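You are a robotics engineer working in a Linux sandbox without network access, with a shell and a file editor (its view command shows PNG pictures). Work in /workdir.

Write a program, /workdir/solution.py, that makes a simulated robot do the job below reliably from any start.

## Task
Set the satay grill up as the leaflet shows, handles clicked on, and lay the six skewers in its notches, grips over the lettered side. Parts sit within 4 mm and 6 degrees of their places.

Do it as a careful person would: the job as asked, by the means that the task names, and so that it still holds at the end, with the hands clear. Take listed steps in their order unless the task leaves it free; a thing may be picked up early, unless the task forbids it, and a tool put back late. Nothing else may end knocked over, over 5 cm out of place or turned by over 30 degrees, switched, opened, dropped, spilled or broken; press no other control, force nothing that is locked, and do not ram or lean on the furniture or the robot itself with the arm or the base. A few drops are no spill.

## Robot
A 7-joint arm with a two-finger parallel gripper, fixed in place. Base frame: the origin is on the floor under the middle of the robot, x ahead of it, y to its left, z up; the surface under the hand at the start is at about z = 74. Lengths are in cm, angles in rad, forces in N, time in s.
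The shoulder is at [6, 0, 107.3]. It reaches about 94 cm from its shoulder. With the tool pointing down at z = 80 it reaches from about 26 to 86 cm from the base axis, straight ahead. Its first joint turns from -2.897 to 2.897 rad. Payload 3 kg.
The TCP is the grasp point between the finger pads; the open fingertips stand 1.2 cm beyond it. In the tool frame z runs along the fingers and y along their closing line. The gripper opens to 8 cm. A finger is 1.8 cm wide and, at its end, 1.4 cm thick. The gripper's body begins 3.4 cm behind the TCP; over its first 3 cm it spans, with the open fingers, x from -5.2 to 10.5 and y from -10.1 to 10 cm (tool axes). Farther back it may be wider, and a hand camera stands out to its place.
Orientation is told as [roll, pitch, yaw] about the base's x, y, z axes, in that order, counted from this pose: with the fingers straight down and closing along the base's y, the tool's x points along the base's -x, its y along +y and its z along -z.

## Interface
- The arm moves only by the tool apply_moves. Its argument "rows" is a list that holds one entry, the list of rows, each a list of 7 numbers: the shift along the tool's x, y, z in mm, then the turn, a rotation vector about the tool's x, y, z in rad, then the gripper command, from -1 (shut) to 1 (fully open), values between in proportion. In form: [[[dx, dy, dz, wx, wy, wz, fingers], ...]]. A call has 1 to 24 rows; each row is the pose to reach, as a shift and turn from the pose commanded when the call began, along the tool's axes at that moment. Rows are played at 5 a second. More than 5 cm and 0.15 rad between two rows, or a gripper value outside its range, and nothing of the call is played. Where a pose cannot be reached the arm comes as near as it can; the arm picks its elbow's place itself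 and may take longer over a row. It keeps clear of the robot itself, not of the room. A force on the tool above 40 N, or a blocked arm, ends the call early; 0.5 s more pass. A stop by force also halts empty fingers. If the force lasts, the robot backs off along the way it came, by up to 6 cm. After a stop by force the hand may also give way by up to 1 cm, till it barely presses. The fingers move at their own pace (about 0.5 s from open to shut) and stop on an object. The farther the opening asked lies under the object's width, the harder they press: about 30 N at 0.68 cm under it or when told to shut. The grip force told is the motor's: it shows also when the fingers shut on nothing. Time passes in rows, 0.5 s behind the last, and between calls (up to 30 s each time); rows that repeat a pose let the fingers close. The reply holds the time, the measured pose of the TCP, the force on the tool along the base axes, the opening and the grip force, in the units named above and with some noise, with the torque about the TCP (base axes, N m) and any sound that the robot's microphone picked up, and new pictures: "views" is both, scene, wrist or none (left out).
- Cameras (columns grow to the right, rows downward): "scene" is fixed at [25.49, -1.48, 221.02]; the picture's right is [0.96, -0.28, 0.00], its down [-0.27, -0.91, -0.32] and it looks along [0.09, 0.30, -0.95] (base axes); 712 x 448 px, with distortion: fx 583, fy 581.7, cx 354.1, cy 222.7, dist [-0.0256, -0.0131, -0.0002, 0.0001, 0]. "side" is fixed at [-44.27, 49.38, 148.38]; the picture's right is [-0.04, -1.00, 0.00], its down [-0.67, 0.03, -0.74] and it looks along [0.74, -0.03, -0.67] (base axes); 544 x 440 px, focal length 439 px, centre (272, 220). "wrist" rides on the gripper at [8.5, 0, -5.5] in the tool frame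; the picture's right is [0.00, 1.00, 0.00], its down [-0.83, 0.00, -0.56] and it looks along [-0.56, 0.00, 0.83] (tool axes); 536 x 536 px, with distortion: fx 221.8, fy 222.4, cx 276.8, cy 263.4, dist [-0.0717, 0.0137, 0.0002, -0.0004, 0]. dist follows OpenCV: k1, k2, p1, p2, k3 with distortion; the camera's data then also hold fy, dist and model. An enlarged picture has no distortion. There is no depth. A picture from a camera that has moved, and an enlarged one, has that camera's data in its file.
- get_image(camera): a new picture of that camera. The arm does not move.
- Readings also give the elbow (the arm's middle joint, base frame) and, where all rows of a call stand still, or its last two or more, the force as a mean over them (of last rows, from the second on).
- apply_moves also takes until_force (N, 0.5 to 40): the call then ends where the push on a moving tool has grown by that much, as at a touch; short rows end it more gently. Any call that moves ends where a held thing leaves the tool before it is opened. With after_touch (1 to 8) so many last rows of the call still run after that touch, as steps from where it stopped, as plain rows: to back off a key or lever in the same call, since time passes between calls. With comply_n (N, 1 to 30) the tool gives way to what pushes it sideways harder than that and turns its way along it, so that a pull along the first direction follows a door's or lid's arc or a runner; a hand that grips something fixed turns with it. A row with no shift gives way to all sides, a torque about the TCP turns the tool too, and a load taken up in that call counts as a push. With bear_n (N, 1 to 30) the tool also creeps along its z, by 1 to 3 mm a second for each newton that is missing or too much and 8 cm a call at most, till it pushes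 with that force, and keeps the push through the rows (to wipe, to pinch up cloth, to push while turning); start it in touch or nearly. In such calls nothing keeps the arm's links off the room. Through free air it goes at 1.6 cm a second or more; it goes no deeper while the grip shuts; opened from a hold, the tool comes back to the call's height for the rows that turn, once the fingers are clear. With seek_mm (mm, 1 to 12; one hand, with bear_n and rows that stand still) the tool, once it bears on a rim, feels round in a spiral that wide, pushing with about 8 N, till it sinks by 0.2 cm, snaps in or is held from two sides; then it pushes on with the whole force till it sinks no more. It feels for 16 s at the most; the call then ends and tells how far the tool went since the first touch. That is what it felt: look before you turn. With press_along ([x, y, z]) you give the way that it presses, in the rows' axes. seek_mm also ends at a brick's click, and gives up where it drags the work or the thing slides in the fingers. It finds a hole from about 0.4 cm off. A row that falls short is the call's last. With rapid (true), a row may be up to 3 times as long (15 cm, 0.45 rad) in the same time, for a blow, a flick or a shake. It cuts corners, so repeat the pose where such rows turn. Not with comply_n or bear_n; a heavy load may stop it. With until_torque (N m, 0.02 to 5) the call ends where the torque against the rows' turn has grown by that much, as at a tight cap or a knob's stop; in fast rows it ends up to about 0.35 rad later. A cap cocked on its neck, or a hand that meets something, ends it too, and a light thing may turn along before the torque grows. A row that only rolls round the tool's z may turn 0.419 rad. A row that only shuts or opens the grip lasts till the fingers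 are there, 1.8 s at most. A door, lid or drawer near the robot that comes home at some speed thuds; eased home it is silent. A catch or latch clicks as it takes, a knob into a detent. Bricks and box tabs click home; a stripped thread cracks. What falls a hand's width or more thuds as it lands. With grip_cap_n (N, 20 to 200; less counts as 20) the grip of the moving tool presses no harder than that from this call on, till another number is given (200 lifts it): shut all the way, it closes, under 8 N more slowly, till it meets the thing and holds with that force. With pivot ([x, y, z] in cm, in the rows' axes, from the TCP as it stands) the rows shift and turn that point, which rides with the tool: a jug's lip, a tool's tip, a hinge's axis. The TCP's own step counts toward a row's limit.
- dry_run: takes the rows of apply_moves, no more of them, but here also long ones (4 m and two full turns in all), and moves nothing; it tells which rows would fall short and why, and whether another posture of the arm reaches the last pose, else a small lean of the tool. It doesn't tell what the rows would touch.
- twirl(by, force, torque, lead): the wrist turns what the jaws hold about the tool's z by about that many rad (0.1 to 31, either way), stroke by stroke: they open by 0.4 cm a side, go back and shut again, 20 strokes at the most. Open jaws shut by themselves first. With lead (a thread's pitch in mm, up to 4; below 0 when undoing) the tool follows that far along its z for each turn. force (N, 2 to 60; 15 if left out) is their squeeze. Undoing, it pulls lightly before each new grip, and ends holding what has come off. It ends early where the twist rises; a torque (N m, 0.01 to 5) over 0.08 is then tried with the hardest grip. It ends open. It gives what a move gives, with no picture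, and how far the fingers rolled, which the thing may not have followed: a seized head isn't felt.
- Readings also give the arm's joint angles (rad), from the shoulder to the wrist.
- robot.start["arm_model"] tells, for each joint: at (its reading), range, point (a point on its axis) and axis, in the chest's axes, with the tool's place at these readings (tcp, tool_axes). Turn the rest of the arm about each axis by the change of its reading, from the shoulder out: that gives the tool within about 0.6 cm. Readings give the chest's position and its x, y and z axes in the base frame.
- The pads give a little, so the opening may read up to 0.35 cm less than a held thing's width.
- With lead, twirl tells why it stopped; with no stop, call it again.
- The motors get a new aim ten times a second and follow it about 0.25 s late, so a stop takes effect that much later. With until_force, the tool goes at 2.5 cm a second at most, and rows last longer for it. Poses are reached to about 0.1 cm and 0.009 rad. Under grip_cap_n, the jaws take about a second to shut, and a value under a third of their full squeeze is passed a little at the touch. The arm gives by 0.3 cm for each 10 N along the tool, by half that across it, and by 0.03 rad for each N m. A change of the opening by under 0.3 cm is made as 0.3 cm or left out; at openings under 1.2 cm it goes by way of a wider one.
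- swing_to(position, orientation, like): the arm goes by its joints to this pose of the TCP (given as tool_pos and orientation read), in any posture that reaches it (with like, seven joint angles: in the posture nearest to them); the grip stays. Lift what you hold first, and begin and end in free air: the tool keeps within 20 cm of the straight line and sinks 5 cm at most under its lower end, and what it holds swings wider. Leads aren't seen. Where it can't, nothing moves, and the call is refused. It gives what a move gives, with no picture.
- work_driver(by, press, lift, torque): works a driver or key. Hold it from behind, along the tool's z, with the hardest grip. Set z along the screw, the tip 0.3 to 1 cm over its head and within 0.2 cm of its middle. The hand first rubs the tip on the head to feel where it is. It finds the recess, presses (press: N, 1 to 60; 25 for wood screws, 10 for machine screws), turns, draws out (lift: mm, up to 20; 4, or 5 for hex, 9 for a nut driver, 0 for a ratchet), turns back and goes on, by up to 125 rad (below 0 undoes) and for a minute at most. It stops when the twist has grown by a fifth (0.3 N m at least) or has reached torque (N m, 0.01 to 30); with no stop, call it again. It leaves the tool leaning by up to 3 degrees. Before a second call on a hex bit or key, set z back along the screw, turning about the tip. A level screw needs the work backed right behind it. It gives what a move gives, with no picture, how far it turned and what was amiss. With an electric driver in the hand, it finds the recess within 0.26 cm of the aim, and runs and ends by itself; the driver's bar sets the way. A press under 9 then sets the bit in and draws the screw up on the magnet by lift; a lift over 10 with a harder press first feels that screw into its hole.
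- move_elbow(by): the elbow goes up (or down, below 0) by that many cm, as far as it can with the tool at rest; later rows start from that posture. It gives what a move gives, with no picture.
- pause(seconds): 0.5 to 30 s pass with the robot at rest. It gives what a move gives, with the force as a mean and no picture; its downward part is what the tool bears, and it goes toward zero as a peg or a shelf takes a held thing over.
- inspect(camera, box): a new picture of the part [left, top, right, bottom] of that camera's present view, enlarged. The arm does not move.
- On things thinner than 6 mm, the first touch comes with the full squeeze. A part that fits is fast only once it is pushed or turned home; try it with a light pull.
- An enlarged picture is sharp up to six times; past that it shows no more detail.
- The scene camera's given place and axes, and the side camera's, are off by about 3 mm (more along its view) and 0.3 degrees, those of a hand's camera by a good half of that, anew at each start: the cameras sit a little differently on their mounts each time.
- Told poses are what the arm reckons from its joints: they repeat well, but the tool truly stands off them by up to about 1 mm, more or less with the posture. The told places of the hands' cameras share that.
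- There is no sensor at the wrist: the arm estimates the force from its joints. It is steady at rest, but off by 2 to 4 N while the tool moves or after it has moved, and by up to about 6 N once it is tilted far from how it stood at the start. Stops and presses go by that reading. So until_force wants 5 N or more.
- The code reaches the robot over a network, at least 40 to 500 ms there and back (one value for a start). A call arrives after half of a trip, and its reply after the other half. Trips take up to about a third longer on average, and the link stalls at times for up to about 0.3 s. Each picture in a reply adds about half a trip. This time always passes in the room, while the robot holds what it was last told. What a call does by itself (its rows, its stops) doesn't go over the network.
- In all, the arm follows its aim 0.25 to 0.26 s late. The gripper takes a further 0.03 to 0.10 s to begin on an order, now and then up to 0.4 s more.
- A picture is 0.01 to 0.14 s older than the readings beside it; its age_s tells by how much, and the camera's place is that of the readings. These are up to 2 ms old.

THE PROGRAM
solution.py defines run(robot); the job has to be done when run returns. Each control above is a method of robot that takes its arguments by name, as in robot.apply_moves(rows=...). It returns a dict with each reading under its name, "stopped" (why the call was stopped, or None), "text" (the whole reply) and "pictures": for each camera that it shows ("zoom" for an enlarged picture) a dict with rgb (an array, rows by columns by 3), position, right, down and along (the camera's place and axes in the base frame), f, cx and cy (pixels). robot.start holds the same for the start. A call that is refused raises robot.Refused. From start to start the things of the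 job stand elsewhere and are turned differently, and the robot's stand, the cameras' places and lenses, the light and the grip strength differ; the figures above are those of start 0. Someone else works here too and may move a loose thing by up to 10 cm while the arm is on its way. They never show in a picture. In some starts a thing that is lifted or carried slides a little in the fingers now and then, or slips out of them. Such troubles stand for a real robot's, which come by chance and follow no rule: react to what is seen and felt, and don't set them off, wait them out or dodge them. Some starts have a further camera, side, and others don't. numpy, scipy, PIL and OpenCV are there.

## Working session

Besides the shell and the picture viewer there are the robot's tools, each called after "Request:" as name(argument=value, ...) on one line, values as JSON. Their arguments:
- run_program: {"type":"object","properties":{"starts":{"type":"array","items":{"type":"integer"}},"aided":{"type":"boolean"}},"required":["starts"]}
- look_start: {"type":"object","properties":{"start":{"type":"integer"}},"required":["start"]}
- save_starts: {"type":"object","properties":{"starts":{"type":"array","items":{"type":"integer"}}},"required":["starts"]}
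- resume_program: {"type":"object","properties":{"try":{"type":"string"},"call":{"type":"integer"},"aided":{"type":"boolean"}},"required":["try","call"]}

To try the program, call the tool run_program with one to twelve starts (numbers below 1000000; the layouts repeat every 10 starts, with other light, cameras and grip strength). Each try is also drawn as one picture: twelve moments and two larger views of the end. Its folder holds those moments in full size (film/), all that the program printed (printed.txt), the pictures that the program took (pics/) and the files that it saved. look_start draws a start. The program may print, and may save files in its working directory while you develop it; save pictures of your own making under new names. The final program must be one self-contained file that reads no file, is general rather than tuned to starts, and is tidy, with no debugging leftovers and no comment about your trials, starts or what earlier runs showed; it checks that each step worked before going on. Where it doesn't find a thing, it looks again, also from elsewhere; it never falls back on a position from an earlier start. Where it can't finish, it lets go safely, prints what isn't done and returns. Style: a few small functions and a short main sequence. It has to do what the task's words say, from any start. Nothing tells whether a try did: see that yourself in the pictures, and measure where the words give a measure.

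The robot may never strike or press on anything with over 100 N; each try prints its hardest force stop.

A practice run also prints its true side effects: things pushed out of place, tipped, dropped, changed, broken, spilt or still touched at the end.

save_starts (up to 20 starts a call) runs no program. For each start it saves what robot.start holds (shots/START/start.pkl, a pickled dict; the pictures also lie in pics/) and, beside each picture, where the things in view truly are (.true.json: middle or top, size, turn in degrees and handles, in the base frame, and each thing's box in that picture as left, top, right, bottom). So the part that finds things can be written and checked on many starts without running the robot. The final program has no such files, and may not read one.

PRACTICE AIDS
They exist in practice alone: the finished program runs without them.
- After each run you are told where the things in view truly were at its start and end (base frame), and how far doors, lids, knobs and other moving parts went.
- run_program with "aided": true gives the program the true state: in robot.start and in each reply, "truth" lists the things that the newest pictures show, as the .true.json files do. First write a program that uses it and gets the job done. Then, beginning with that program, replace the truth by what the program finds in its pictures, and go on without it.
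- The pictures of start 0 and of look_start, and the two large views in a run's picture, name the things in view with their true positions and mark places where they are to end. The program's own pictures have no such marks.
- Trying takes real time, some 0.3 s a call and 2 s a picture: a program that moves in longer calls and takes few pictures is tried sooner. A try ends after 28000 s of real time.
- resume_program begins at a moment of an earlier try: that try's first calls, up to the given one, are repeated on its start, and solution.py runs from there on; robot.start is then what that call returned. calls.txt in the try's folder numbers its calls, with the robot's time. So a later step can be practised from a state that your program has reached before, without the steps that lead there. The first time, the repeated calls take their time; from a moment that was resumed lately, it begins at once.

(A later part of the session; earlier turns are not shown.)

```bash
cd /workdir; cat src/g_job.py src/d_arm.py
```

```text
# ---------------------------------------------------------------- handling

def approach(bench, plan):
    """Bring the hand just over the planned spot; returns whether the thing is still where the plan took it to be."""
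    arm, thing, planned = bench.arm, plan.thing, plan.tool
    bench.travel(shifted(planned, z=9), max(plan.opening, 4.0))
    for height in (3.5, 1.0):
        bench.locate(thing, arm.look())
        if distance(plan.tool, planned) > 1 or not bench.is_free(shifted(plan.tool, z=0.2), plan.opening - 0.2, bench.ground(thing), 0):
            return False
        arm.asked_opening = plan.opening if height < 2 else arm.asked_opening
        arm.move(shifted(plan.tool, z=max(height, thing.kind.hold.top - thing.kind.hold.tips + 0.6)))
    thing.confirmed = False
    return True


def lower(arm, T, pace=0.4):
    """Go down to a pose until something is felt; returns how far short of it the tool stopped."""
    arm.move(T, pace, until_force=8)
    return arm.tool[2, 3] - T[2, 3]


def pinch(bench, plan):
    arm, hold = bench.arm, plan.thing.kind.hold
    arm.settle(shifted(plan.tool, z=arm.tool[2, 3] - plan.tool[2, 3]))
    short = lower(arm, plan.tool)
    if short > 0.4:
        bench.bumps.append(arm.tool)
        raise Trouble(f'the fingers met something beside the {plan.thing.kind.name}')
    arm.set_opening(hold.shut, grip_cap_n=hold.force)
    note('pinch', plan.thing.kind, short, arm.opening, arm.reply['finger_force'])  #DEV
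    if not arm.grips(hold.width):
        arm.set_opening(plan.opening)
        raise Trouble(f'the {plan.thing.kind.name} was not caught')


def slide(bench, plan):
    """Draw a thing along the table."""
    arm = bench.arm
    if plan.opening:
        pinch(bench, plan)
    elif lower(arm, shifted(plan.tool, z=-0.8), 0.2) < 0.1:
        raise Trouble(f'the {plan.thing.kind.name} was not felt')
    else:
        arm.rise(-0.15)
    start = arm.tool
    arm.move(shifted(start, *plan.shift), 0.5, until_force=15)
    plan.thing.put(shifted(plan.thing.pose, *(arm.tool - start)[:2, 3]))
    if plan.opening:
        arm.set_opening(plan.opening)
    arm.rise(4)


def pick(bench, plan):
    thing = plan.thing
    pinch(bench, plan)
    bench.held, bench.grip = thing, shifted(plan.grip, z=bench.arm.tool[2, 3] - plan.tool[2, 3])
    shift = way_out(bench, thing)
    bench.taken_from, bench.bumps = (shifted(thing.pose, *shift), thing.holder), []
    thing.put(thing.pose)
    if shift.any():
        note('DRAW OUT', shift)  #DEV
        bench.arm.rise(1)
        bench.arm.move(shifted(bench.arm.tool, *shift, 1), 0.5, until_force=12)


def let_go(bench, T, holder=None, seat=None):
    """Open the fingers on the held part, which then lies at T, and draw them out."""
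    arm, hold = bench.arm, bench.held.kind.hold
    bench.held.put(T, holder, seat)
    bench.held = None
    arm.set_opening(hold.width + hold.release)
    arm.rise(hold.top - hold.tips + 1, 1.0)


def set_down(bench, T, holder=None):
    bench.travel(shifted(T @ bench.grip, z=3))
    bench.arm.settle(shifted(T @ bench.grip, z=3))
    lower(bench.arm, T @ bench.grip)
    let_go(bench, T, holder)


def free_hand(bench):
    """Put a part that is still held back where it was taken from; one that has slipped is missed from now on."""
    arm, thing = bench.arm, bench.held
    if thing and arm.grips(thing.kind.hold.width):
        set_down(bench, *bench.taken_from)
    elif thing:
        thing.put(arm.tool @ inv(bench.grip))
        bench.forget(thing)
        bench.held = None
        arm.rise(5, 1.0)


def is_near(A, B, play):
    error = step_between(B, A)
    note('sits', error[:3], error[3:] / DEG)  #DEV
    return norm(error[:2]) < play and abs(error[2]) < 0.7 and norm(error[3:]) < 4 * DEG


def lay(bench, seat, goal):
    """Lower the held part into its seat, and let go once it is seen to be there."""
    arm, thing = bench.arm, bench.held

    def at(offset):
        return bench.box.pose @ goal @ offset @ bench.grip

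    entry = max(RIM + 0.8 - goal[2, 3], 1.5)
    bench.travel(at(pose(z=entry + 1.5)))
    if not bench.refit_load():
        bench.view_box()
        bench.travel(at(pose(z=entry + 1.5)))
    for nudge in ((0, 0), (0, 0.12), (0, -0.12)):
        arm.move(at(pose(z=entry)))
        bench.refit_load()
        for offset in seat.way or [pose(z=entry)]:
            arm.settle(at(pose(*nudge) @ offset))
        short = lower(arm, at(pose(*nudge, seat.drop)))
        bench.refit_load()
        note('lowered', short)  #DEV
        if short < 0.7 and is_near(thing.pose, bench.box.pose @ goal @ pose(z=seat.drop), 0.35):
            if seat.drop > 1:
                arm.settle(at(pose(z=seat.drop + max(short, 0))))
            return let_go(bench, bench.box.pose @ goal, bench.box, seat)
        arm.rise(entry - seat.drop - short, 1.0)
    raise Trouble(f'the {thing.kind.name} does not go into its place')


def press_home(bench, handle, force):
    """Press a handle down its pegs with shut fingers; returns whether it clicked."""
    arm = bench.arm
    home = tool_at(*handle.grip_point + [0, 0, FINGERTIP], heading(arm.tool @ DOWN))
    arm.set_opening(0)
    arm.move(shifted(home, z=1.8), 1.0)
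    arm.move(shifted(home, z=-1.2), 0.2, until_force=force)
    clicked = arm.heard('snap')
    note('press', clicked, arm.tool[2, 3] - home[2, 3], arm.reply['force'])  #DEV
    arm.rise(3, 1.0)
    return clicked


def draw_over_pegs(bench, handle):
    """Look whether a handle sits on top of its pegs, and if so draw the hole that is further off over its peg."""
    arm, goal, seat, yaw = bench.arm, handle.pose, handle.seat, heading(bench.arm.tool @ DOWN)
    views = [bench.look_from(T) for T in bench.viewpoints(goal)]
    found = fit(HANDLE.shape, shifted(goal, z=PEG_TOP - TAB), views, ASKEW, 1.5, bench.neighbours(handle))
    note('ON PEGS', found, HANDLE, 'off', inv(goal) @ found.pose)  #DEV
    if not found.good(0.6):
        return False
    shifts = {x: ((goal - found.pose) @ [x, 0, 0, 1])[:2] for x in (-PEG_Y, PEG_Y)}
    x = max(shifts, key=lambda x: norm(shifts[x]))
    tool = tips_at(*apply(found.pose, [x, 0, HANDLE.hold.top]), yaw)
    bench.travel(shifted(tool, z=0.8), 0)
    arm.settle(shifted(tool, z=0.8))
    slide(bench, Plan(handle, inv(goal) @ tool, 0.0, shift=shifts[x] + 0.3 * unit(shifts[x])))
    handle.put(goal, bench.box, seat)
    return True


def click_on(bench, handle):
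    for force in (32, 36, 36, 38, 38, 38):
        if press_home(bench, handle, force):
            return
        if not draw_over_pegs(bench, handle):
            break
    bench.forget(handle)
    raise Trouble('a handle does not click on')


def tip_over(bench, handle, grip, side):
    """Roll a handle a quarter turn towards a side, by bearing on that edge with one open finger and drawing it outwards."""
    arm, opening = bench.arm, 5.4
    edge = handle.pose @ pose(0, side * (0.5 - opening / 2), 1.1) @ grip
    bench.travel(shifted(edge, z=1), opening)
    arm.settle(shifted(edge, z=1))
    if not 0.2 < lower(arm, shifted(edge, z=-0.7), 0.1) < 1.2:
        raise Trouble('the edge of the handle was not felt')
    note('felt', arm.tool[2, 3] - edge[2, 3], arm.reply['force'])  #DEV
    path = [shifted(arm.tool, *handle.pose[:3, :3] @ [0, side * y, -z]) for y, z in ((0, 0), (0, 0.35), (1.0, 0.45), (2.0, 0.75))]
    arm.follow([T for A, B in zip(path, path[1:]) for T in arm.line(A, B, 0.15)])


def holes_towards(bench, handle, side):
    """Look at a handle from one side; returns how clearly its holes show on that side or on top."""
    poses = [handle.pose @ tool_at(0, 0, 12, turn - side * PI / 2) @ pose(2) for turn in (0, 0.6, -0.6)]
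    ground = bench.ground()
    view = bench.look_from(max(poses, key=lambda T: bench.is_free(T, 8, ground)))
    bench.locate(handle, view)
    note('holes', side, *(hole_contrast(handle.pose, view, face) for face in (side, 0)))  #DEV
    return max(hole_contrast(handle.pose, view, face) for face in (side, 0))


def set_upright(bench, handle):
    """Put the held handle down in a clear spot, and tip it until no holes show."""
    grip = shifted(bench.grip, x=-bench.grip[0, 3])
    set_down(bench, clear_spot(bench))
    for _ in range(5):
        contrast, side = max((holes_towards(bench, handle, side), side) for side in SIDES)
        if contrast < 0.5:
            handle.was_lost = False
            return
        note('TIP', side)  #DEV
        tip_over(bench, handle, grip, side)
    raise Trouble('a handle does not come upright')


# ---------------------------------------------------------------- the job

def strays(bench, seats):
    """Look the firebox over, twice if in doubt; returns the parts that are off these seats, with their fits."""
    parts, views = [thing for thing in bench.things if thing.seat in seats], []
    for twist, margin in ((0.0, 0.3), (1.3, 0.0)):
        views.append(bench.view_box(twist))
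        fits = {part: bench.refit(part, views, 0.8) for part in parts}
        for part, found in fits.items(): note('review', found, part.kind, 'off', inv(part.pose) @ found.pose)  #DEV
        parts = [part for part, found in fits.items()
                 if not (found.good(part.seat.proof + margin) and is_near(found.pose, part.pose, part.seat.play))]
        if not parts:
            break
    return [(part, fits[part]) for part in parts]


def nudge(bench, part, goal):
    """Shift a part a little where it lies; returns whether that could be done."""
    shift, ground = (goal - part.pose)[:2, 3], bench.ground(part)
    plan = plan_grasp(bench, part, [(grip, None) for grip in grips(part.kind)], ground) or plan_slide(bench, part, [shift], ground)
    note('NUDGE', part.kind, shift, plan and plan.opening)  #DEV
    if plan and approach(bench, plan):
        slide(bench, replace(plan, shift=shift))
        return True
    return False


def review(bench, seats):
    """Nudge the parts that lie a little off their seats; one that is further off counts as loose again."""
    for _ in range(4):
        if not (wrong := strays(bench, seats)):
            return
        part, found = wrong[0]
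        goal, seat = part.pose, part.seat
        part.put(found.pose)
        if not found.good(seat.proof):
            bench.forget(part)
            break
        if not (is_near(found.pose, goal, 1.2) and nudge(bench, part, goal)):
            break
        part.put(goal, bench.box, seat)
    raise Trouble(f'a {part.kind.name} is not in its place')


def fetch(bench, kind, ways):
    """Take up a part in one of these ways, sliding it within grasp first if need be; returns its goal."""
    bench.straighten()
    for _ in range(6):
        plan = plan_fetch(bench, kind, ways)
        note('PLAN', plan.thing.kind, plan.thing.pose, 'grip', plan.grip @ DOWN, plan.opening, plan.shift)  #DEV
        if approach(bench, plan):
            if plan.shift is None:
                pick(bench, plan)
                return plan.goal
            slide(bench, plan)
            if plan.thing.kind is RAIL:  # seen edge on from the hand, its place along its length has to be found afresh
                bench.forget(plan.thing)
                bench.search()
    raise Trouble(f'no {kind.name} could be brought within grasp')


def lean_fallen_rail(bench, stand):
    """Lean a fallen rail on an end of the stand; returns the middle of the foot of that end."""
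    props = [seat for seat in RAIL_PROPS if bench.overhang(apply(stand.pose @ seat.place, [0, -2, 0])[:2]) < 1]
    prop = fetch(bench, FALLEN_RAIL, ways_in(bench, stand, props))
    arm, hold = bench.arm, FALLEN_RAIL.hold
    bench.travel(shifted(stand.pose @ prop @ bench.grip, z=4))
    bench.refit_load()
    bench.locate(stand, arm.look())
    arm.settle(shifted(stand.pose @ prop @ bench.grip, z=2))
    lower(arm, stand.pose @ prop @ bench.grip, 0.2)
    arm.set_opening(hold.width + hold.release)
    dev_rails(arm, 'released'); note('prop', prop)  #DEV
    return stand.pose @ min(STAND_ENDS, key=lambda end: distance(end, prop))


def fetch_fallen_rail(bench, stand, grip):
    """Squeeze a leaning rail upright against the stand's end block, and take it with that grip."""
    end = lean_fallen_rail(bench, stand)
    arm, rail = bench.arm, bench.held
    clamp, upright = end @ pose(0, 0.85, 0.68) @ level(bench.grip @ DOWN) @ DOWN, end @ pose(0, -0.15)
    arm.move(shifted(clamp, z=1.6), 0.5)
    arm.set_opening(8)
    dev_rails(arm, 'opened')  #DEV
    lower(arm, clamp, 0.2)
    arm.set_opening(0, grip_cap_n=20)
    dev_rails(arm, 'clamped'); arm.look()  #DEV
    arm.set_opening(arm.opening + 0.5)
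    arm.rise(1.6, 0.4)
    dev_rails(arm, 'risen')  #DEV
    rail.kind, bench.grip = RAIL, min((grip, pose(yaw=PI) @ grip), key=lambda G: norm(step_between(upright @ G, arm.tool)[3:]))
    arm.move(upright @ bench.grip, 0.4)
    arm.set_opening(0, grip_cap_n=RAIL.hold.force)
    dev_rails(arm, 'pinched'); arm.look()  #DEV
    if not arm.grips(RAIL.hold.width):
        raise Trouble('the fallen rail did not come upright')
    bench.grip, bench.taken_from = grip, (arm.tool @ inv(grip), None)
    note('STOOD UP', arm.opening, arm.reply['finger_force'], bench.grip)  #DEV


def fill(bench, seats):
    while empty := bench.empty(seats):
        seat, ways = empty[0], ways_in(bench, bench.box, empty[:1])
        if not bench.loose(seat.kind) and bench.loose(FALLEN_RAIL) and bench.loose(STAND):
            grip, goal = ways[0]
            fetch_fallen_rail(bench, *bench.loose(STAND), grip)
        else:
            goal = fetch(bench, seat.kind, ways)
        part = bench.held
        if part.kind is not HANDLE:
            lay(bench, seat, goal)
            review(bench, seats)
        elif part.was_lost:
            set_upright(bench, part)
        else:
            lay(bench, seat, goal)
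            click_on(bench, part)


def return_stand(bench):
    """Slide the rail stand back if it had to be drawn aside."""
    for _ in range(4):
        for stand in bench.loose(STAND):
            if distance(stand.pose, stand.home) < 1.5:
                return
            plan = plan_slide(bench, stand, [(stand.home - stand.pose)[:2, 3]], bench.ground(stand))
            if plan and approach(bench, plan):
                slide(bench, plan)
    raise Trouble('the rail stand is not back in its place')


def insist(bench, step, *arguments):
    """Do a step; after a trouble, free the hand, look for what is missed and begin the step afresh."""
    for tries_left in reversed(range(10)):
        try:
            free_hand(bench)
            bench.search()
            return step(bench, *arguments)
        except Trouble as trouble:
            note('TROUBLE', trouble)  #DEV
            if not tries_left:
                raise
            print(f'Trying again: {trouble}')


def set_up(bench):
    bench.search(bench.find_box())
    for seats in (HANDLE_SEATS, GRATE_SEATS, LOG_SEATS, RAIL_SEATS):
        insist(bench, fill, seats)
    with suppress(Trouble):
        return_stand(bench)
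    insist(bench, fill, SKEWER_SEATS)
    insist(bench, return_stand)


def run(robot):
    bench = Bench(robot)
    dev_start(robot, bench)  #DEV
    try:
        set_up(bench)
    except Trouble as trouble:
        with suppress(Trouble):
            free_hand(bench)
            bench.arm.rise(5)
        print(f'Stopped: {trouble}. Not in place:', ', '.join(seat.kind.name for seat in bench.empty(SEATS)) or 'no part')
    dev_end(robot, bench)  #DEV


# ---------------------------------------------------------------- the arm

DOWN = np.diag([-1.0, 1.0, -1.0, 1.0])
FINGERTIP = 1.2
TWIST_MIDDLE, TWIST_RANGE = 0.78, 2.65
WRIST_BALL = 7.5 * unit(np.array(list(itertools.product(np.linspace(-1, 1, 7), np.linspace(-1, 1, 7), [-0.6]))))


def tool_at(x, y, z, yaw=0.0, pitch=0.0, roll=0.0):
    """A tool pose; at zero angles it points down, with the camera on its -x side."""
    return pose(x, y, z, yaw, pitch, roll) @ DOWN


def tips_at(x, y, z, yaw=0.0, pitch=0.0):
    """The tool pose that has the lowest edge of the fingertips at a point."""
    T = tool_at(0, 0, 0, yaw, pitch)
    return shifted(T, *([x, y, z] - apply(T, [0.9 * np.sign(-pitch), 0, FINGERTIP])))


class Arm:
    def __init__(self, robot):
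        self.robot, self.reply = robot, robot.start
        self.shoulder = np.array(robot.start['chest position']) + robot.start['arm_model']['point'][1]
        self.cameras = {name: Camera() for name in robot.start['pictures']}
        self.asked_opening = self.opening

    @property
    def tool(self):
        return tool_at(*self.reply['tool_pos'], *self.reply['orientation'][::-1])

    @property
    def opening(self):
        return self.reply['opening']

    def wrist(self, T):
        inwards = unit(apply(inv(T), self.shoulder)[:2])
        return apply(T, [*(8.8 * inwards), -20.7])

    def reaches(self, T):
        """Whether the wrist stays well inside its range of distance and twist."""
        x, y, _ = apply(inv(T), self.shoulder)
        stretch = self.wrist(T) - self.shoulder
        return norm(stretch[:2]) > 21.5 and norm(stretch) < 71 and abs(wrap(np.arctan2(y, x) - TWIST_MIDDLE)) < TWIST_RANGE

    def polar(self, T):
        """A pose as bearing and radius from the shoulder, height, twist and lean."""
        x, y, _ = T[:3, 3] - self.shoulder
        bearing = np.arctan2(y, x)
        turn = Rotation.from_matrix((pose(yaw=-bearing) @ T @ DOWN)[:3, :3])
        twist = TWIST_MIDDLE + wrap(2 * np.arctan2(*turn.as_quat()[2:]) - TWIST_MIDDLE)
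        lean = (turn * Rotation.from_euler('z', -twist)).as_rotvec()
        return np.array([bearing, np.hypot(x, y), T[2, 3], twist, *lean[:2]])

    def from_polar(self, bearing, radius, z, twist=0.0, *lean):
        lean = lean or (0.0, 0.0)
        return pose(*self.shoulder[:2], z, bearing) @ step_pose([radius, 0, 0, *lean, 0]) @ tool_at(0, 0, 0, twist)

    def arc(self, A, B):
        """Poses from A to B, going round the shoulder."""
        start, change = self.polar(A), self.polar(B) - self.polar(A)
        turn = np.hypot(change[0] + change[3], norm(change[4:]))
        count = int(max(np.hypot(change[0] * (start[1] + max(change[1], 0)), norm(change[1:3])) / 3, turn / 0.11)) + 1
        return [self.from_polar(*(start + change * i / count)) for i in range(count + 1)]

    @staticmethod
    def line(A, B, pace):
        """Poses from A to B, at most `pace` cm apart."""
        step = step_between(A, B)
        count = int(np.ceil(max(norm(step[:3]) / pace, norm(step[3:]) / min(0.12, 0.08 * pace), 1)))
        return [A @ step_pose(step * (i + 1) / count) for i in range(count)]

    def command(self, control, **arguments):
        try:
            self.reply = control(**arguments)
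        except self.robot.Refused as refusal:
            raise Trouble(f'a move was refused ({refusal})') from None

    def follow(self, path, **options):
        """Play a list of poses; returns whether it ran to its end."""
        fingers = float(np.clip(self.asked_opening / 4 - 1, -1, 1))
        for first in range(0, len(path), 24):
            tool = self.tool
            rows = [[*(step_between(tool, T) * [10, 10, 10, 1, 1, 1]).tolist(), fingers] for T in path[first:first + 24]]
            self.command(self.robot.apply_moves, rows=[rows], **options)
            note_reply(self.reply, path[first:first + 24][-1])  #DEV
            if self.reply['stopped'] or norm(step_between(self.tool, path[first:first + 24][-1])[:3]) > 1.5:
                return False
        return True

    def move(self, T, pace=2.5, **options):
        return self.follow(self.line(self.tool, T, pace), **options)

    def settle(self, T):
        """Go to a pose close by, and trim away what the arm falls short of it."""
        for _ in range(3):
            error = step_between(self.tool, T)
            if norm(error[:3]) < 0.05 and norm(error[3:]) < 0.006:
                break
            self.move(T, 1.0)

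    def rise(self, height, pace=2.0, **options):
        return self.move(shifted(self.tool, z=height), pace, **options)

    def set_opening(self, opening, **options):
        self.asked_opening = opening
        self.follow([self.tool] * 2, **options)

    def grips(self, width):
        """Whether the fingers press on something of that width."""
        return self.reply['finger_force'] > 2.5 and -min(0.45, width / 2) < self.opening - width < 0.3

    def heard(self, sound):
        return sound in str(self.reply.get('heard'))

    def look(self, name='wrist'):
        reply = self.robot.get_image(camera=name)
        note_picture(self, name); dev_truth(reply)  #DEV
        return View(reply['pictures'][name], self.cameras[name], [(hand_shape(round(self.opening, 1)), self.tool)])
```

```bash
cd /workdir; cat src/e_bench.py; grep -n "def level" -A6 src/a_geometry.py; cat tmp/x14.py; cat tmp/mkresume.py; cat tmp/x10.py
```

```text
# ---------------------------------------------------------------- what stands where

# How far a pose may be off, along and about the thing's own axes.
FIRM = [0.1, 0.1, 0.03, 0.005, 0.005, 0.01]
SLID = [0.5, 0.1, 0.6, 0.02, 0.1, 0.015]
FLAT = [1, 1, 0.03, 0.005, 0.005, 0.1]
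PROPPED = [1, 1, 0.15, 0.005, 0.02, 0.1]
ASKEW = [1, 1, 1, 0.2, 0.15, 0.1]

# How far a held part may tilt between the fingers.
SAG = 13 * DEG


@dataclass(eq=False)
class Thing:
    """A thing at a place, which is counted from its holder if it stands in one; `home` is where it was first seen.

    It is `confirmed` when it was missed and then found at that same place, so that it is merely hard to see from close by.
    """
    kind: Kind
    place: np.ndarray = None
    holder: 'Thing' = None
    seat: Seat = None
    home: np.ndarray = None
    was_lost: bool = False
    confirmed: bool = False

    @property
    def pose(self):
        return self.holder.pose @ self.place if self.holder else self.place

    def put(self, T, holder=None, seat=None):
        self.place, self.holder, self.seat = inv(holder.pose) @ T if holder else T, holder, seat

    @property
    def grip_point(self):
        """The middle of the top of the piece that it is held by."""
        return apply(self.pose, [self.kind.hold.along[0], 0, self.kind.hold.top])


class Ground:
    """The height of the table and of the things on it, cell by cell, leaving out what hangs higher than `ceiling`."""
    CELL, CELLS = 0.2, 800

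    def __init__(self, centre, things, ceiling=np.inf):
        self.origin = centre[:2] - self.CELL * self.CELLS / 2
        self.tops = {0: np.full((self.CELLS,) * 2, centre[2], np.float32)}
        for thing in things:
            for solid, planes in zip(thing.kind.shape.solids, thing.kind.shape.planes):
                corners = apply(thing.pose, solid.corners)
                if corners[:, 2].min() < centre[2] + ceiling:
                    self.stamp(corners, planes @ inv(thing.pose))

    def cells(self, points):
        return np.clip(np.round((points[..., :2] - self.origin) / self.CELL).astype(int), 0, self.CELLS - 1)

    def stamp(self, corners, planes):
        low, high = self.cells(corners.min(axis=0) - 0.5), self.cells(corners.max(axis=0) + 0.5)
        x, y = (self.origin[i] + self.CELL * np.arange(low[i], high[i]) for i in (0, 1))
        top, bottom = np.inf, -np.inf
        for nx, ny, nz, offset in planes:
            z = (0.08 * np.hypot(nx, ny) - offset - nx * x[:, None] - ny * y) / (nz or 1e-9)
            top, bottom = (np.minimum(top, z), bottom) if nz >= 0 else (top, np.maximum(bottom, z))
        patch = self.tops[0][low[0]:high[0], low[1]:high[1]]
        patch[:] = np.where((top >= bottom) & (top > patch), top, patch)

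    def height(self, points, berth=0):
        """The greatest height within `berth` of each point."""
        if berth not in self.tops:
            disc = cv2.getStructuringElement(cv2.MORPH_ELLIPSE, (2 * round(berth / self.CELL) + 1,) * 2)
            self.tops[berth] = cv2.dilate(self.tops[0], disc)
        return self.tops[berth][tuple(np.moveaxis(self.cells(points), -1, 0))]

    def overlap(self, points, berth):
        """How far the points would have to rise to be clear."""
        return (self.height(points, berth) - points[:, 2]).max(initial=-np.inf)


class Bench:
    """The arm, and what it knows about the things before it."""

    def __init__(self, robot):
        self.arm = Arm(robot)
        self.box, self.things, self.table = Thing(FIREBOX), [], []
        self.missing = [Thing(kind) for kind in (LEAFLET, BOARD, STAND, GRATE, HANDLE, LOG, SHRIMP, VEGETABLE)
                        for _ in range(kind.count)]
        self.held = self.grip = self.taken_from = None
        self.bumps = []
        self.centre = np.array([*self.arm.tool[:2, 3], TABLE])

    def loose(self, kind):
        return [thing for thing in self.things if thing.kind is kind and not thing.seat]

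    def empty(self, seats):
        return [seat for seat in seats if all(thing.seat is not seat for thing in self.things)]

    def forget(self, thing):
        """Mark a thing as one that has to be looked for."""
        thing.put(thing.pose)
        thing.was_lost = True
        self.things.remove(thing)
        self.missing.append(thing)

    def enter(self, thing, T):
        """Mark a missing thing as found; the stand brings its rails, and takes back one that has dropped into it."""
        thing.confirmed = thing.was_lost and distance(T, thing.pose) < 0.8
        thing.put(T)
        self.missing.remove(thing)
        self.things.append(thing)
        if thing.home is None:
            thing.home = T
            self.things += [Thing(RAIL, slot, thing) for slot in STAND_SLOTS if thing.kind is STAND]
        for stand, slot in itertools.product(self.loose(STAND), STAND_SLOTS) if thing.kind is RAIL else ():
            x, y, z = apply(inv(stand.pose @ slot), T[:3, 3])
            if np.hypot(y, z) < 0.7:
                thing.put(stand.pose @ slot @ pose(x), stand)

    def over_box(self, thing):
        return (np.abs(apply(inv(self.box.pose), thing.pose[:3, 3])[:2]) < [PEG_X + 1, WIDTH]).all()

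    def overhang(self, point):
        """How far a point lies outside the stretch of table that things have been seen to stand on."""
        return (ConvexHull(self.table).equations @ [*point, 1]).max()

    def ground(self, *without, ceiling=np.inf):
        return Ground(self.centre, [thing for thing in self.things if thing not in (self.held, *without)], ceiling)

    def neighbours(self, thing):
        """Shapes and poses of what may hide a thing's edges."""
        rails = [(RAIL.shape, thing.pose @ slot) for slot in STAND_SLOTS if thing.kind is STAND and thing not in self.things]
        return rails + [(other.kind.shape, other.pose) for other in self.things if other is not thing
                        and other.kind not in (LEAFLET, BOARD) and distance(other.pose, thing.pose) < 35]

    def is_free(self, T, opening, ground, berth=0.2):
        """Whether the arm reaches a pose, with the fingers, the hand and the wrist clear."""
        if not self.arm.reaches(T):
            return False
        skin = hand_shape(round(opening, 1)).skin
        fingers, body = apply(T, skin[skin[:, 2] > -3.3]), apply(T, skin[(skin[:, 2] <= -3.3) & (skin[:, 2] > -11)])
        return ground.overlap(fingers, berth) < 0.2 and ground.overlap(np.vstack([body, self.arm.wrist(T) + WRIST_BALL]), 0.8) < -0.3

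    def safe_height(self, T, opening, ground):
        """How high the tool has to pass over a pose to clear everything, also if the held part sags in the fingers."""
        load = apply(inv(self.grip), self.held.kind.shape.skin) if self.held else np.zeros((0, 3))
        sagged = load + np.outer(SAG * np.abs(load[:, 0]), [0, 0, 1])
        cloud = np.vstack([apply(T, hand_shape(round(opening, 1)).skin), apply(T, load), self.arm.wrist(T) + WRIST_BALL])
        return T[2, 3] + max(0, self.centre[2] + 5 - cloud[:, 2].min(), 1.5 + ground.overlap(cloud, 2.0),
                             0.5 + ground.overlap(apply(T, sagged), 2.0))

    def travel(self, T, opening=8):
        """Go to a pose: straight up, round the shoulder no higher than is needed, and straight down.

        Empty fingers take the given opening once they are up.
        """
        arm, ground = self.arm, self.ground()
        opening = arm.asked_opening if self.held else opening
        path = arm.arc(arm.tool, T)
        z = ndimage.maximum_filter1d([self.safe_height(P, max(arm.opening, opening), ground) for P in path], 3)
        z = np.minimum(np.maximum.accumulate(z), np.maximum.accumulate(z[::-1])[::-1])
        path = [shifted(P, z=height - P[2, 3]) for P, height in zip(path, z)]
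        legs = [[P for A, B in zip(path, path[1:]) for P in arm.line(A, B, 3.5)]]
        legs = [arm.line(arm.tool, path[0], 2.0)] + legs + [arm.line(path[-1], T, 2.0)]
        for leg in legs:
            if norm(step_between(arm.tool, leg[-1]) * [1, 1, 1, 15, 15, 15]) > 0.3 and not arm.follow(leg):
                raise Trouble(f'the arm was stopped on its way ({arm.reply["stopped"]})')
            arm.asked_opening = opening

    def straighten(self):
        """Bring the elbow back on top if it has wandered off sideways."""
        arm = self.arm
        if abs(arm.reply['joint angles'][2]) > 1.2:
            bearing = arm.polar(self.box.pose)[0]
            self.travel(arm.from_polar(bearing, 45, self.centre[2] + 34))
            note('STRAIGHTEN', arm.reply['joint angles']); DEV['calls'] += 1  #DEV
            arm.command(arm.robot.swing_to, position=arm.reply['tool_pos'], orientation=arm.reply['orientation'],
                        like=[bearing, 0, 0, 2.3, 0, 1.1, 0])

    def look_from(self, T):
        self.travel(T)
        return self.arm.look()

    # ------------------------------------------------------------ finding the firebox

    def find_box(self):
        """Spot the firebox, from other places if need be, and measure it; returns the views taken."""
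        arm = self.arm
        bearing, _, z = arm.polar(arm.tool)[:3]
        for turn in (0, -0.7, 0.7, -1.3, 1.3, 0.1):
            if turn:
                self.travel(arm.from_polar(np.clip(bearing + turn, -1.8, 1.8), 45, max(z, TABLE + 34)))
            spots = [spot for name in ('scene', 'wrist') for spot in Chart(arm.look(name), self.centre, 70).spot(FIREBOX, 0.75)]
            if spots:
                self.box.put(max(spots, key=lambda spot: spot[0])[1])
                self.things, self.centre = [self.box], self.box.pose[:3, 3].copy()
                if views := self.measure_box():
                    return views
        raise Trouble('the firebox was not found')

    def measure_box(self):
        """Fit the firebox and the hand camera's mount together; returns the views taken, or None if that fails."""
        arm, box = self.arm, self.box
        bearing = arm.polar(box.pose)[0]
        views = [self.look_from(tool_at(*self.centre + [0, 0, height], bearing + twist) @ pose(9))
                 for twist, height in ((-1.5, 26), (0, 20), (1.5, 26), (3.1, 21))]
        spots = Chart(views[0], self.centre, 30).spot(FIREBOX)[:1]
        found = max((fit(FIREBOX.shape, T, views, [2, 2, 0.1, 1e-4, 1e-4, 0.1], 1.6) for T in [box.pose, *(T for _, T in spots)]),
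                    key=lambda found: found.support)
        note('rough box', found, FIREBOX)  #DEV
        box.put(max((found.pose, found.pose @ pose(yaw=PI)), key=lambda T: lettering(T, views)))
        if not (found.good(0.25) and (rim := self.feel_rim())):
            return None
        found = fit(FIREBOX.shape, pose(*box.pose[:2, 3], rim - RIM, heading(box.pose)), views,
                    [1, 1, 0.01, 1e-4, 1e-4, 0.1], 0.8, mount_slack=[0.2] * 3 + [0.004] * 3)
        note('box', found, FIREBOX, six(arm.cameras['wrist'].mount))  #DEV
        box.put(found.pose)
        self.centre = box.pose[:3, 3].copy()
        return views

    def feel_rim(self):
        """The height of the rim, by a light touch; None if it is not felt."""
        arm = self.arm
        rim = max((apply(self.box.pose, [0, side * (WIDTH - WALL / 2), RIM]) for side in SIDES), key=lambda point: norm(point[:2]))
        self.travel(tips_at(*rim + [0, 0, 1.0], heading(arm.tool @ DOWN)), 0)
        arm.rise(-2.0, 0.1, until_force=6)
        return arm.tool[2, 3] - FINGERTIP if arm.reply['stopped'] else None

    def view_box(self, twist=0.0):
        """Look down into the firebox and bring its place up to date, hunting for it if it has been moved."""
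        arm, box = self.arm, self.box
        yaw = min((heading(box.pose) + side * PI / 2 for side in SIDES), key=lambda yaw: abs(wrap(yaw - arm.polar(box.pose)[0])))
        view = self.look_from(tool_at(*box.pose[:3, 3] + [0, 0, RIM + 13], yaw + twist))
        if self.held:
            self.held.put(arm.tool @ inv(self.grip))
        if not self.refit_box(view):
            found = best_fit(fit(FIREBOX.shape, T, [view], [2, 2, 0.01, 1e-4, 1e-4, 0.1], 2.0) for T in scatter(box.pose, 7, 0.3))
            note('HUNTED box', found, FIREBOX)  #DEV
            if not found.good(0.3):
                raise Trouble('the firebox is not where it was')
            box.put(found.pose)
        return view

    def refit_box(self, view):
        """Trim the firebox's place; returns False if the view shows that it is not there."""
        found = fit(FIREBOX.shape, self.box.pose, [view], [0.2, 0.2, 0.03, 1e-4, 1e-4, 0.005], 0.5, self.neighbours(self.box))
        note('refit box', found, FIREBOX)  #DEV
        if found.good(0.4):
            self.box.put(found.pose)
        return found.support >= 0.5 or found.points < 60

    def refit_load(self):
        """See how the held part sits in the fingers, and where the firebox is."""
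        thing = self.held
        if not self.arm.grips(thing.kind.hold.width):
            raise Trouble(f'the {thing.kind.name} has slipped')
        view = self.arm.look()
        thing.put(self.arm.tool @ inv(self.grip))
        found = fit_sparingly(thing.kind.shape, thing.pose, [view], [(FIRM, 0.3), (SLID, 1.2)], self.neighbours(thing))
        note('load', found, thing.kind, 'moved', inv(thing.pose) @ found.pose)  #DEV
        if found.good(0.4):
            thing.put(found.pose)
            self.grip = inv(found.pose) @ self.arm.tool
        return self.refit_box(view)

    # ------------------------------------------------------------ finding the loose things

    def search(self, views=()):
        """Look for the missing things: round the place of one that was lost, then over the whole table."""
        arm = self.arm
        for lost in [thing for thing in self.missing if thing.place is not None][:1]:
            close = [self.look_from(T) for T in self.viewpoints(lost.pose)]
            self.take_stock(close)
            if lost in self.missing and close:
                self.rummage(lost, close)
        for turns, radius, height in (((-0.55, 0.55), 52, 36), ((-1.0, 0, 1.0), 46, 30)):
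            if not any(thing.kind.hold for thing in self.missing):
                break
            views, bearings = list(views), arm.polar(self.box.pose)[0] + np.array(turns)
            for bearing in min(bearings, bearings[::-1], key=lambda order: abs(order[0] - arm.polar(arm.tool)[0])):
                views += [self.look_from(arm.from_polar(bearing, radius, self.centre[2] + height)), arm.look('scene')]
            self.take_stock(views)

    def viewpoints(self, T):
        """Three poses from which the hand's camera looks at a place from different sides."""
        bearing, radius = self.arm.polar(T)[:2]
        ground = self.ground()
        poses = [self.arm.from_polar(bearing, np.clip(radius, 32, 60), self.centre[2] + 22, twist) @ pose(4)
                 for twist in np.linspace(-1.3, 2.5, 9)]
        poses = [T for T in poses if self.is_free(T, 8, ground)]
        return poses[::max((len(poses) - 1) // 2, 1)]

    def take_stock(self, views):
        """Place the missing things that these views show."""
        charts = [Chart(view, self.centre, min(65, 1.3 * (view.eye[2] - self.centre[2]) + distance(view.frame, self.box.pose)))
                  for view in views]
        close = [view for view in views if view.camera is self.arm.cameras['wrist']]
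        for kind in dict.fromkeys(thing.kind for thing in self.missing):
            spots = sorted((spot for chart in charts for spot in self.sightings(kind, chart)), key=lambda spot: -spot[0])
            finds = [(score, self.refit(Thing(kind, self.at_rest(kind, T)), close, 1.6))
                     for score, T in apart(spots)[:kind.count + 5] if not self.taken(kind, T)]
            note('finds', kind, [(round(score, 2), round(found.support, 2), found.points) for score, found in finds])  #DEV
            for score, found in sorted(finds, key=lambda find: -find[0] - find[1].support):
                wanted = [thing for thing in self.missing if thing.kind is kind]
                if wanted and found.good(max(0.4, 1.15 - score)) and not self.taken(kind, found.pose):
                    self.enter(wanted[0], found.pose)
                    note('seen', found, kind)  #DEV
        self.table += [corner[:2] for thing in self.things for corner in apply(thing.pose, thing.kind.shape.solids[0].corners)]

    def rummage(self, thing, views):
        """Hunt for a lost thing round its last place; a rail may stand or lie."""
        kinds = (RAIL, FALLEN_RAIL) if thing.kind in (RAIL, FALLEN_RAIL) else (thing.kind,)
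        finds = [(kind, best_fit(self.hunt(kind, level(thing.pose), views, self.neighbours(thing)))) for kind in kinds]
        kind, found = max(finds, key=lambda find: find[1].support)
        for k, f in finds: note('RUMMAGED', f, k)  #DEV
        if found.good(0.65, 100):
            thing.kind = kind
            resting = self.refit(thing, views, 1.0, self.at_rest(kind, found.pose))
            note('resting', resting, kind)  #DEV
            self.enter(thing, resting.pose if resting.support > found.support - 0.1 else found.pose)

    def hunt(self, kind, around, views, others):
        """Fits on top of whatever lies round a place; then the best of them again, shifted lengthwise or turned about."""
        ground, shape, tried = self.ground(), kind.shape, []

        def fit_at(T):
            found = fit(shape, shifted(T, z=ground.overlap(apply(T, shape.skin), 0)), views, ASKEW, 2.0, others)
            sunk = apply(found.pose, shape.skin)[:, 2].min() < self.centre[2] - 0.4
            tried.append(replace(found, support=0.0) if sunk or self.taken(kind, found.pose) else found)
            return tried[-1]

        yield from map(fit_at, scatter(around, 5, 0.6))
        for found in sorted(tried, key=Fit.merit)[-5:]:
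            yield from (fit_at(level(found.pose) @ pose(x, yaw=yaw)) for x in np.arange(-9, 10, 1.5) for yaw in (0, PI))

    def taken(self, kind, T, but=None):
        """Whether a thing of that kind is known to lie there already."""
        offsets = [inv(thing.pose) @ T for thing in self.things if thing.kind is kind and thing is not but]
        length, width, _ = kind.shape.corners.max(axis=0)
        return any(abs(D[0, 3]) < length and abs(D[1, 3]) < min(width + 0.8, 2.2)
                   and abs(np.sin(PI * heading(D) / kind.period)) < 0.3 for D in offsets)

    def sightings(self, kind, chart):
        """Spots that are neither behind the firebox or leaflet nor under the robot."""
        screens = [(thing.kind.shape, thing.pose) for thing in self.things
                   if thing.kind in (FIREBOX, LEAFLET) and thing.kind is not kind]
        return [(score, T) for score, T in (chart.spot(kind) if kind.patches else ())
                if self.arm.polar(T)[1] > 20 and chart.view.clear_to(T[:3, 3] + [0, 0, 2.5], screens)]

    def at_rest(self, kind, T):
        """A thing at a spot; a skewer's food and its grip each lie on the table or on the board."""
        T = pose(*T[:2, 3], self.centre[2] + kind.rest, heading(T))
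        for board in self.loose(BOARD) if kind.rest else ():
            ends = apply(inv(board.pose) @ T, [[-1.5, 0, 0], [kind.hold.along[0], 0, 0]])
            food, grip = BOARD_SIZE[2] * (np.abs(ends[:, :2]) < BOARD_SIZE[:2]).all(axis=1)
            T = shifted(T, z=food) @ pose(pitch=max(grip - food - 0.2, 0) / -kind.hold.along[0])
        return T

    def refit(self, thing, views, reach, guess=None):
        """Fit a thing near its place or a guess; with several views a part may also turn out to lie askew."""
        trials = [(PROPPED if thing.kind.rest else FLAT, reach)] + [(ASKEW, 2.0)] * bool(len(views) > 1 and thing.kind.hold)
        return fit_sparingly(thing.kind.shape, thing.pose if guess is None else guess, views, trials, self.neighbours(thing))

    def likely_fits(self, thing, view):
        """Fits of a thing at its place, then at spots nearby that look like it and hold no other of its kind."""
        yield self.refit(thing, [view], 1.0)
        for _, T in self.sightings(thing.kind, Chart(view, [*thing.pose[:2, 3], self.centre[2]], 26))[:3]:
            T = T @ pose(yaw=thing.kind.period * round(wrap(heading(thing.pose) - heading(T)) / thing.kind.period))
            unmoved = distance(T, thing.pose) < 2 and abs(wrap(heading(T) - heading(thing.pose))) < 0.1
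            if distance(T, thing.pose) < 14 and not (thing.was_lost and unmoved):
                found = self.refit(thing, [view], 1.0, self.at_rest(thing.kind, T))
                if not any(self.taken(thing.kind, place, thing) for place in (T, found.pose)):
                    yield found

    def locate(self, thing, view):
        """Find a thing in a close view; if it is not at its place or near it, it is missed from now on."""
        if thing.holder:
            self.locate(thing.holder, view)
        found = best_fit(self.likely_fits(thing, view), 40)
        note('locate', found, thing.kind)  #DEV
        if found.good(0.5):
            thing.put(found.pose, thing.holder)
        elif not thing.confirmed:
            self.forget(thing)
            raise Trouble(f'the {thing.kind.name} is not where it was')


def scatter(T, spread, turn, count=250):
    """Poses strewn ever wider round one."""
    throws = np.random.default_rng(0).normal(size=(count, 3)) * [spread, spread, turn] * np.linspace(0, 1, count)[:, None] ** 0.5
    return [T @ pose(x, y, 0, yaw) for x, y, yaw in throws]


def best_fit(fits, enough=300):
    """The first convincing one of many fits, else the best."""
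    tried = []
    for found in fits:
        if found.good(0.84, enough / 2):
            return found
        tried.append(found)
    return max(tried, key=lambda found: found.merit(enough))


def apart(spots):
    """The spots, less those that lie on an earlier one."""
    return [(score, T) for i, (score, T) in enumerate(spots) if all(distance(T, U) > 2 for _, U in spots[:i])]


def lettering(box, views):
    """How much print there is on the firebox's -y wall."""
    view = min(views, key=lambda view: apply(inv(box), view.eye)[1])
    x, z = np.meshgrid(np.arange(-10, 10, 0.1), np.arange(3.2, 8.8, 0.2))
    light = view.colours(apply(box, np.stack([x, np.full_like(x, -WIDTH), z], -1)))[..., 0]
    return np.std(light - ndimage.uniform_filter1d(light, 30, axis=1))


def hole_contrast(handle, view, side):
    """How dark the places of the two peg holes are on a side of a handle, or on its top (side 0)."""
    x, y = np.meshgrid(np.arange(-3.6, 3.6, 0.1), np.arange(-0.5, 0.6, 0.1))
    face = handle @ pose(z=1.15, roll=-side * PI / 2) @ pose(z=1.15)
    light = view.colours(apply(face, np.stack([x, y, 0 * x], -1)))[..., 0]
    darkness = np.median(light, axis=1, keepdims=True) - light
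    return min(darkness[np.abs(x - end * PEG_Y) < 0.5].max() for end in SIDES)
62:def level(T):
63-    return pose(*T[:3, 3], heading(T))
64-
65-
66-def wrap(angle):
67-    return (angle + PI) % (2 * PI) - PI
68-
def run(robot):
    bench = dev_resume(robot); arm = bench.arm; arm.asked_opening = 8
    try: insist(bench, fill, RAIL_SEATS)
    except Trouble as t: note('STOPPED', t)
# usage: mkresume.py run_start look_call experiment.py : solution.py = build + state at that look + experiment
exec(open('/workdir/tmp/dev.py').read())
L=Looks(sys.argv[1]); r=L.rows[L.calls.index(int(sys.argv[2]))]; b,v=replay(L,r[0])
first=[q[6] for q in L.rows if q[6] and len(q[6]['things'])>10][0]
table=[c[:2].round(1).tolist() for n,P,h in first['things'] if h is None for c in apply(np.array(P),KINDS[n].shape.solids[0].corners)]
home=[P for n,P,h in first['things'] if n=='rail stand'][0]
st=dict(r[6],mount=r[5] if r[1]=='wrist' else None,greys={n:[g.tolist() for g in c.greys[:7]] for n,c in L.cams.items()},table=table,home=home,shoulder=b.arm.shoulder.tolist(),calls=r[0])
os.system('sh /workdir/tmp/build.sh')
open('/workdir/solution.py','a').write('\nSTATE='+repr(st)+'''
def dev_resume(robot):
    class R: start = dict(robot.start, pictures={'wrist': 0, 'scene': 0}, arm_model={'point': [0, 0]}, **{'chest position': STATE['shoulder']})
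    b = Bench(R); b.arm.robot = robot; b.arm.reply = robot.pause(seconds=0.5); b.missing = []; dev_start(robot, b)
    K = {k.name: k for k in (FIREBOX, LEAFLET, BOARD, STAND, GRATE, HANDLE, LOG, RAIL, FALLEN_RAIL, SHRIMP, VEGETABLE)}
    b.things = [Thing(K[n], np.array(P)) for n, P, h in STATE['things']]
    for t, (n, P, h) in zip(b.things, STATE['things']):
        t.holder = None if h is None else b.things[h]
        t.home = np.array(STATE['home']) if t.kind is STAND else t.place
        if h == 0: t.seat = min((s for s in SEATS if s.kind is t.kind), key=lambda s: distance(s.place, t.place))
    b.box = b.things[0]; b.centre = np.array(STATE['centre']); b.table = STATE['table']
    b.arm.cameras['wrist'].mount = np.array(STATE['mount'])
    for n, g in STATE['greys'].items(): b.arm.cameras[n].greys = [np.array(x) for x in g]
    return b
'''+open(sys.argv[3]).read())
def run(robot):
    bench = Bench(robot); dev_start(robot, bench); dice = dev_dice(robot)
    plan = {'rail': [], 'skewer': []}; dev_drops(plan); global pick; real = pick; seen = {'rail': [], 'skewer': []}
    which = {'rail': [int(dice.integers(2))], 'skewer': list(dice.choice(6, 2, replace=False))}
    def pick(bench, p):
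        k = p.thing.kind.name.split()[-1]
        for rows in plan.values(): rows.clear()
        real(bench, p)
        if k in seen and p.thing not in seen[k]:
            if len(seen[k]) in which[k]: plan[k][:] = [int(dice.choice([1, 2, 2, 2, 2, 6] if k == 'rail' else [6, 8, 10, 12, 14]))]
            seen[k].append(p.thing)
    try:
        set_up(bench)
    except Trouble as t: note('STOPPED', t)
    dev_end(robot, bench)
```

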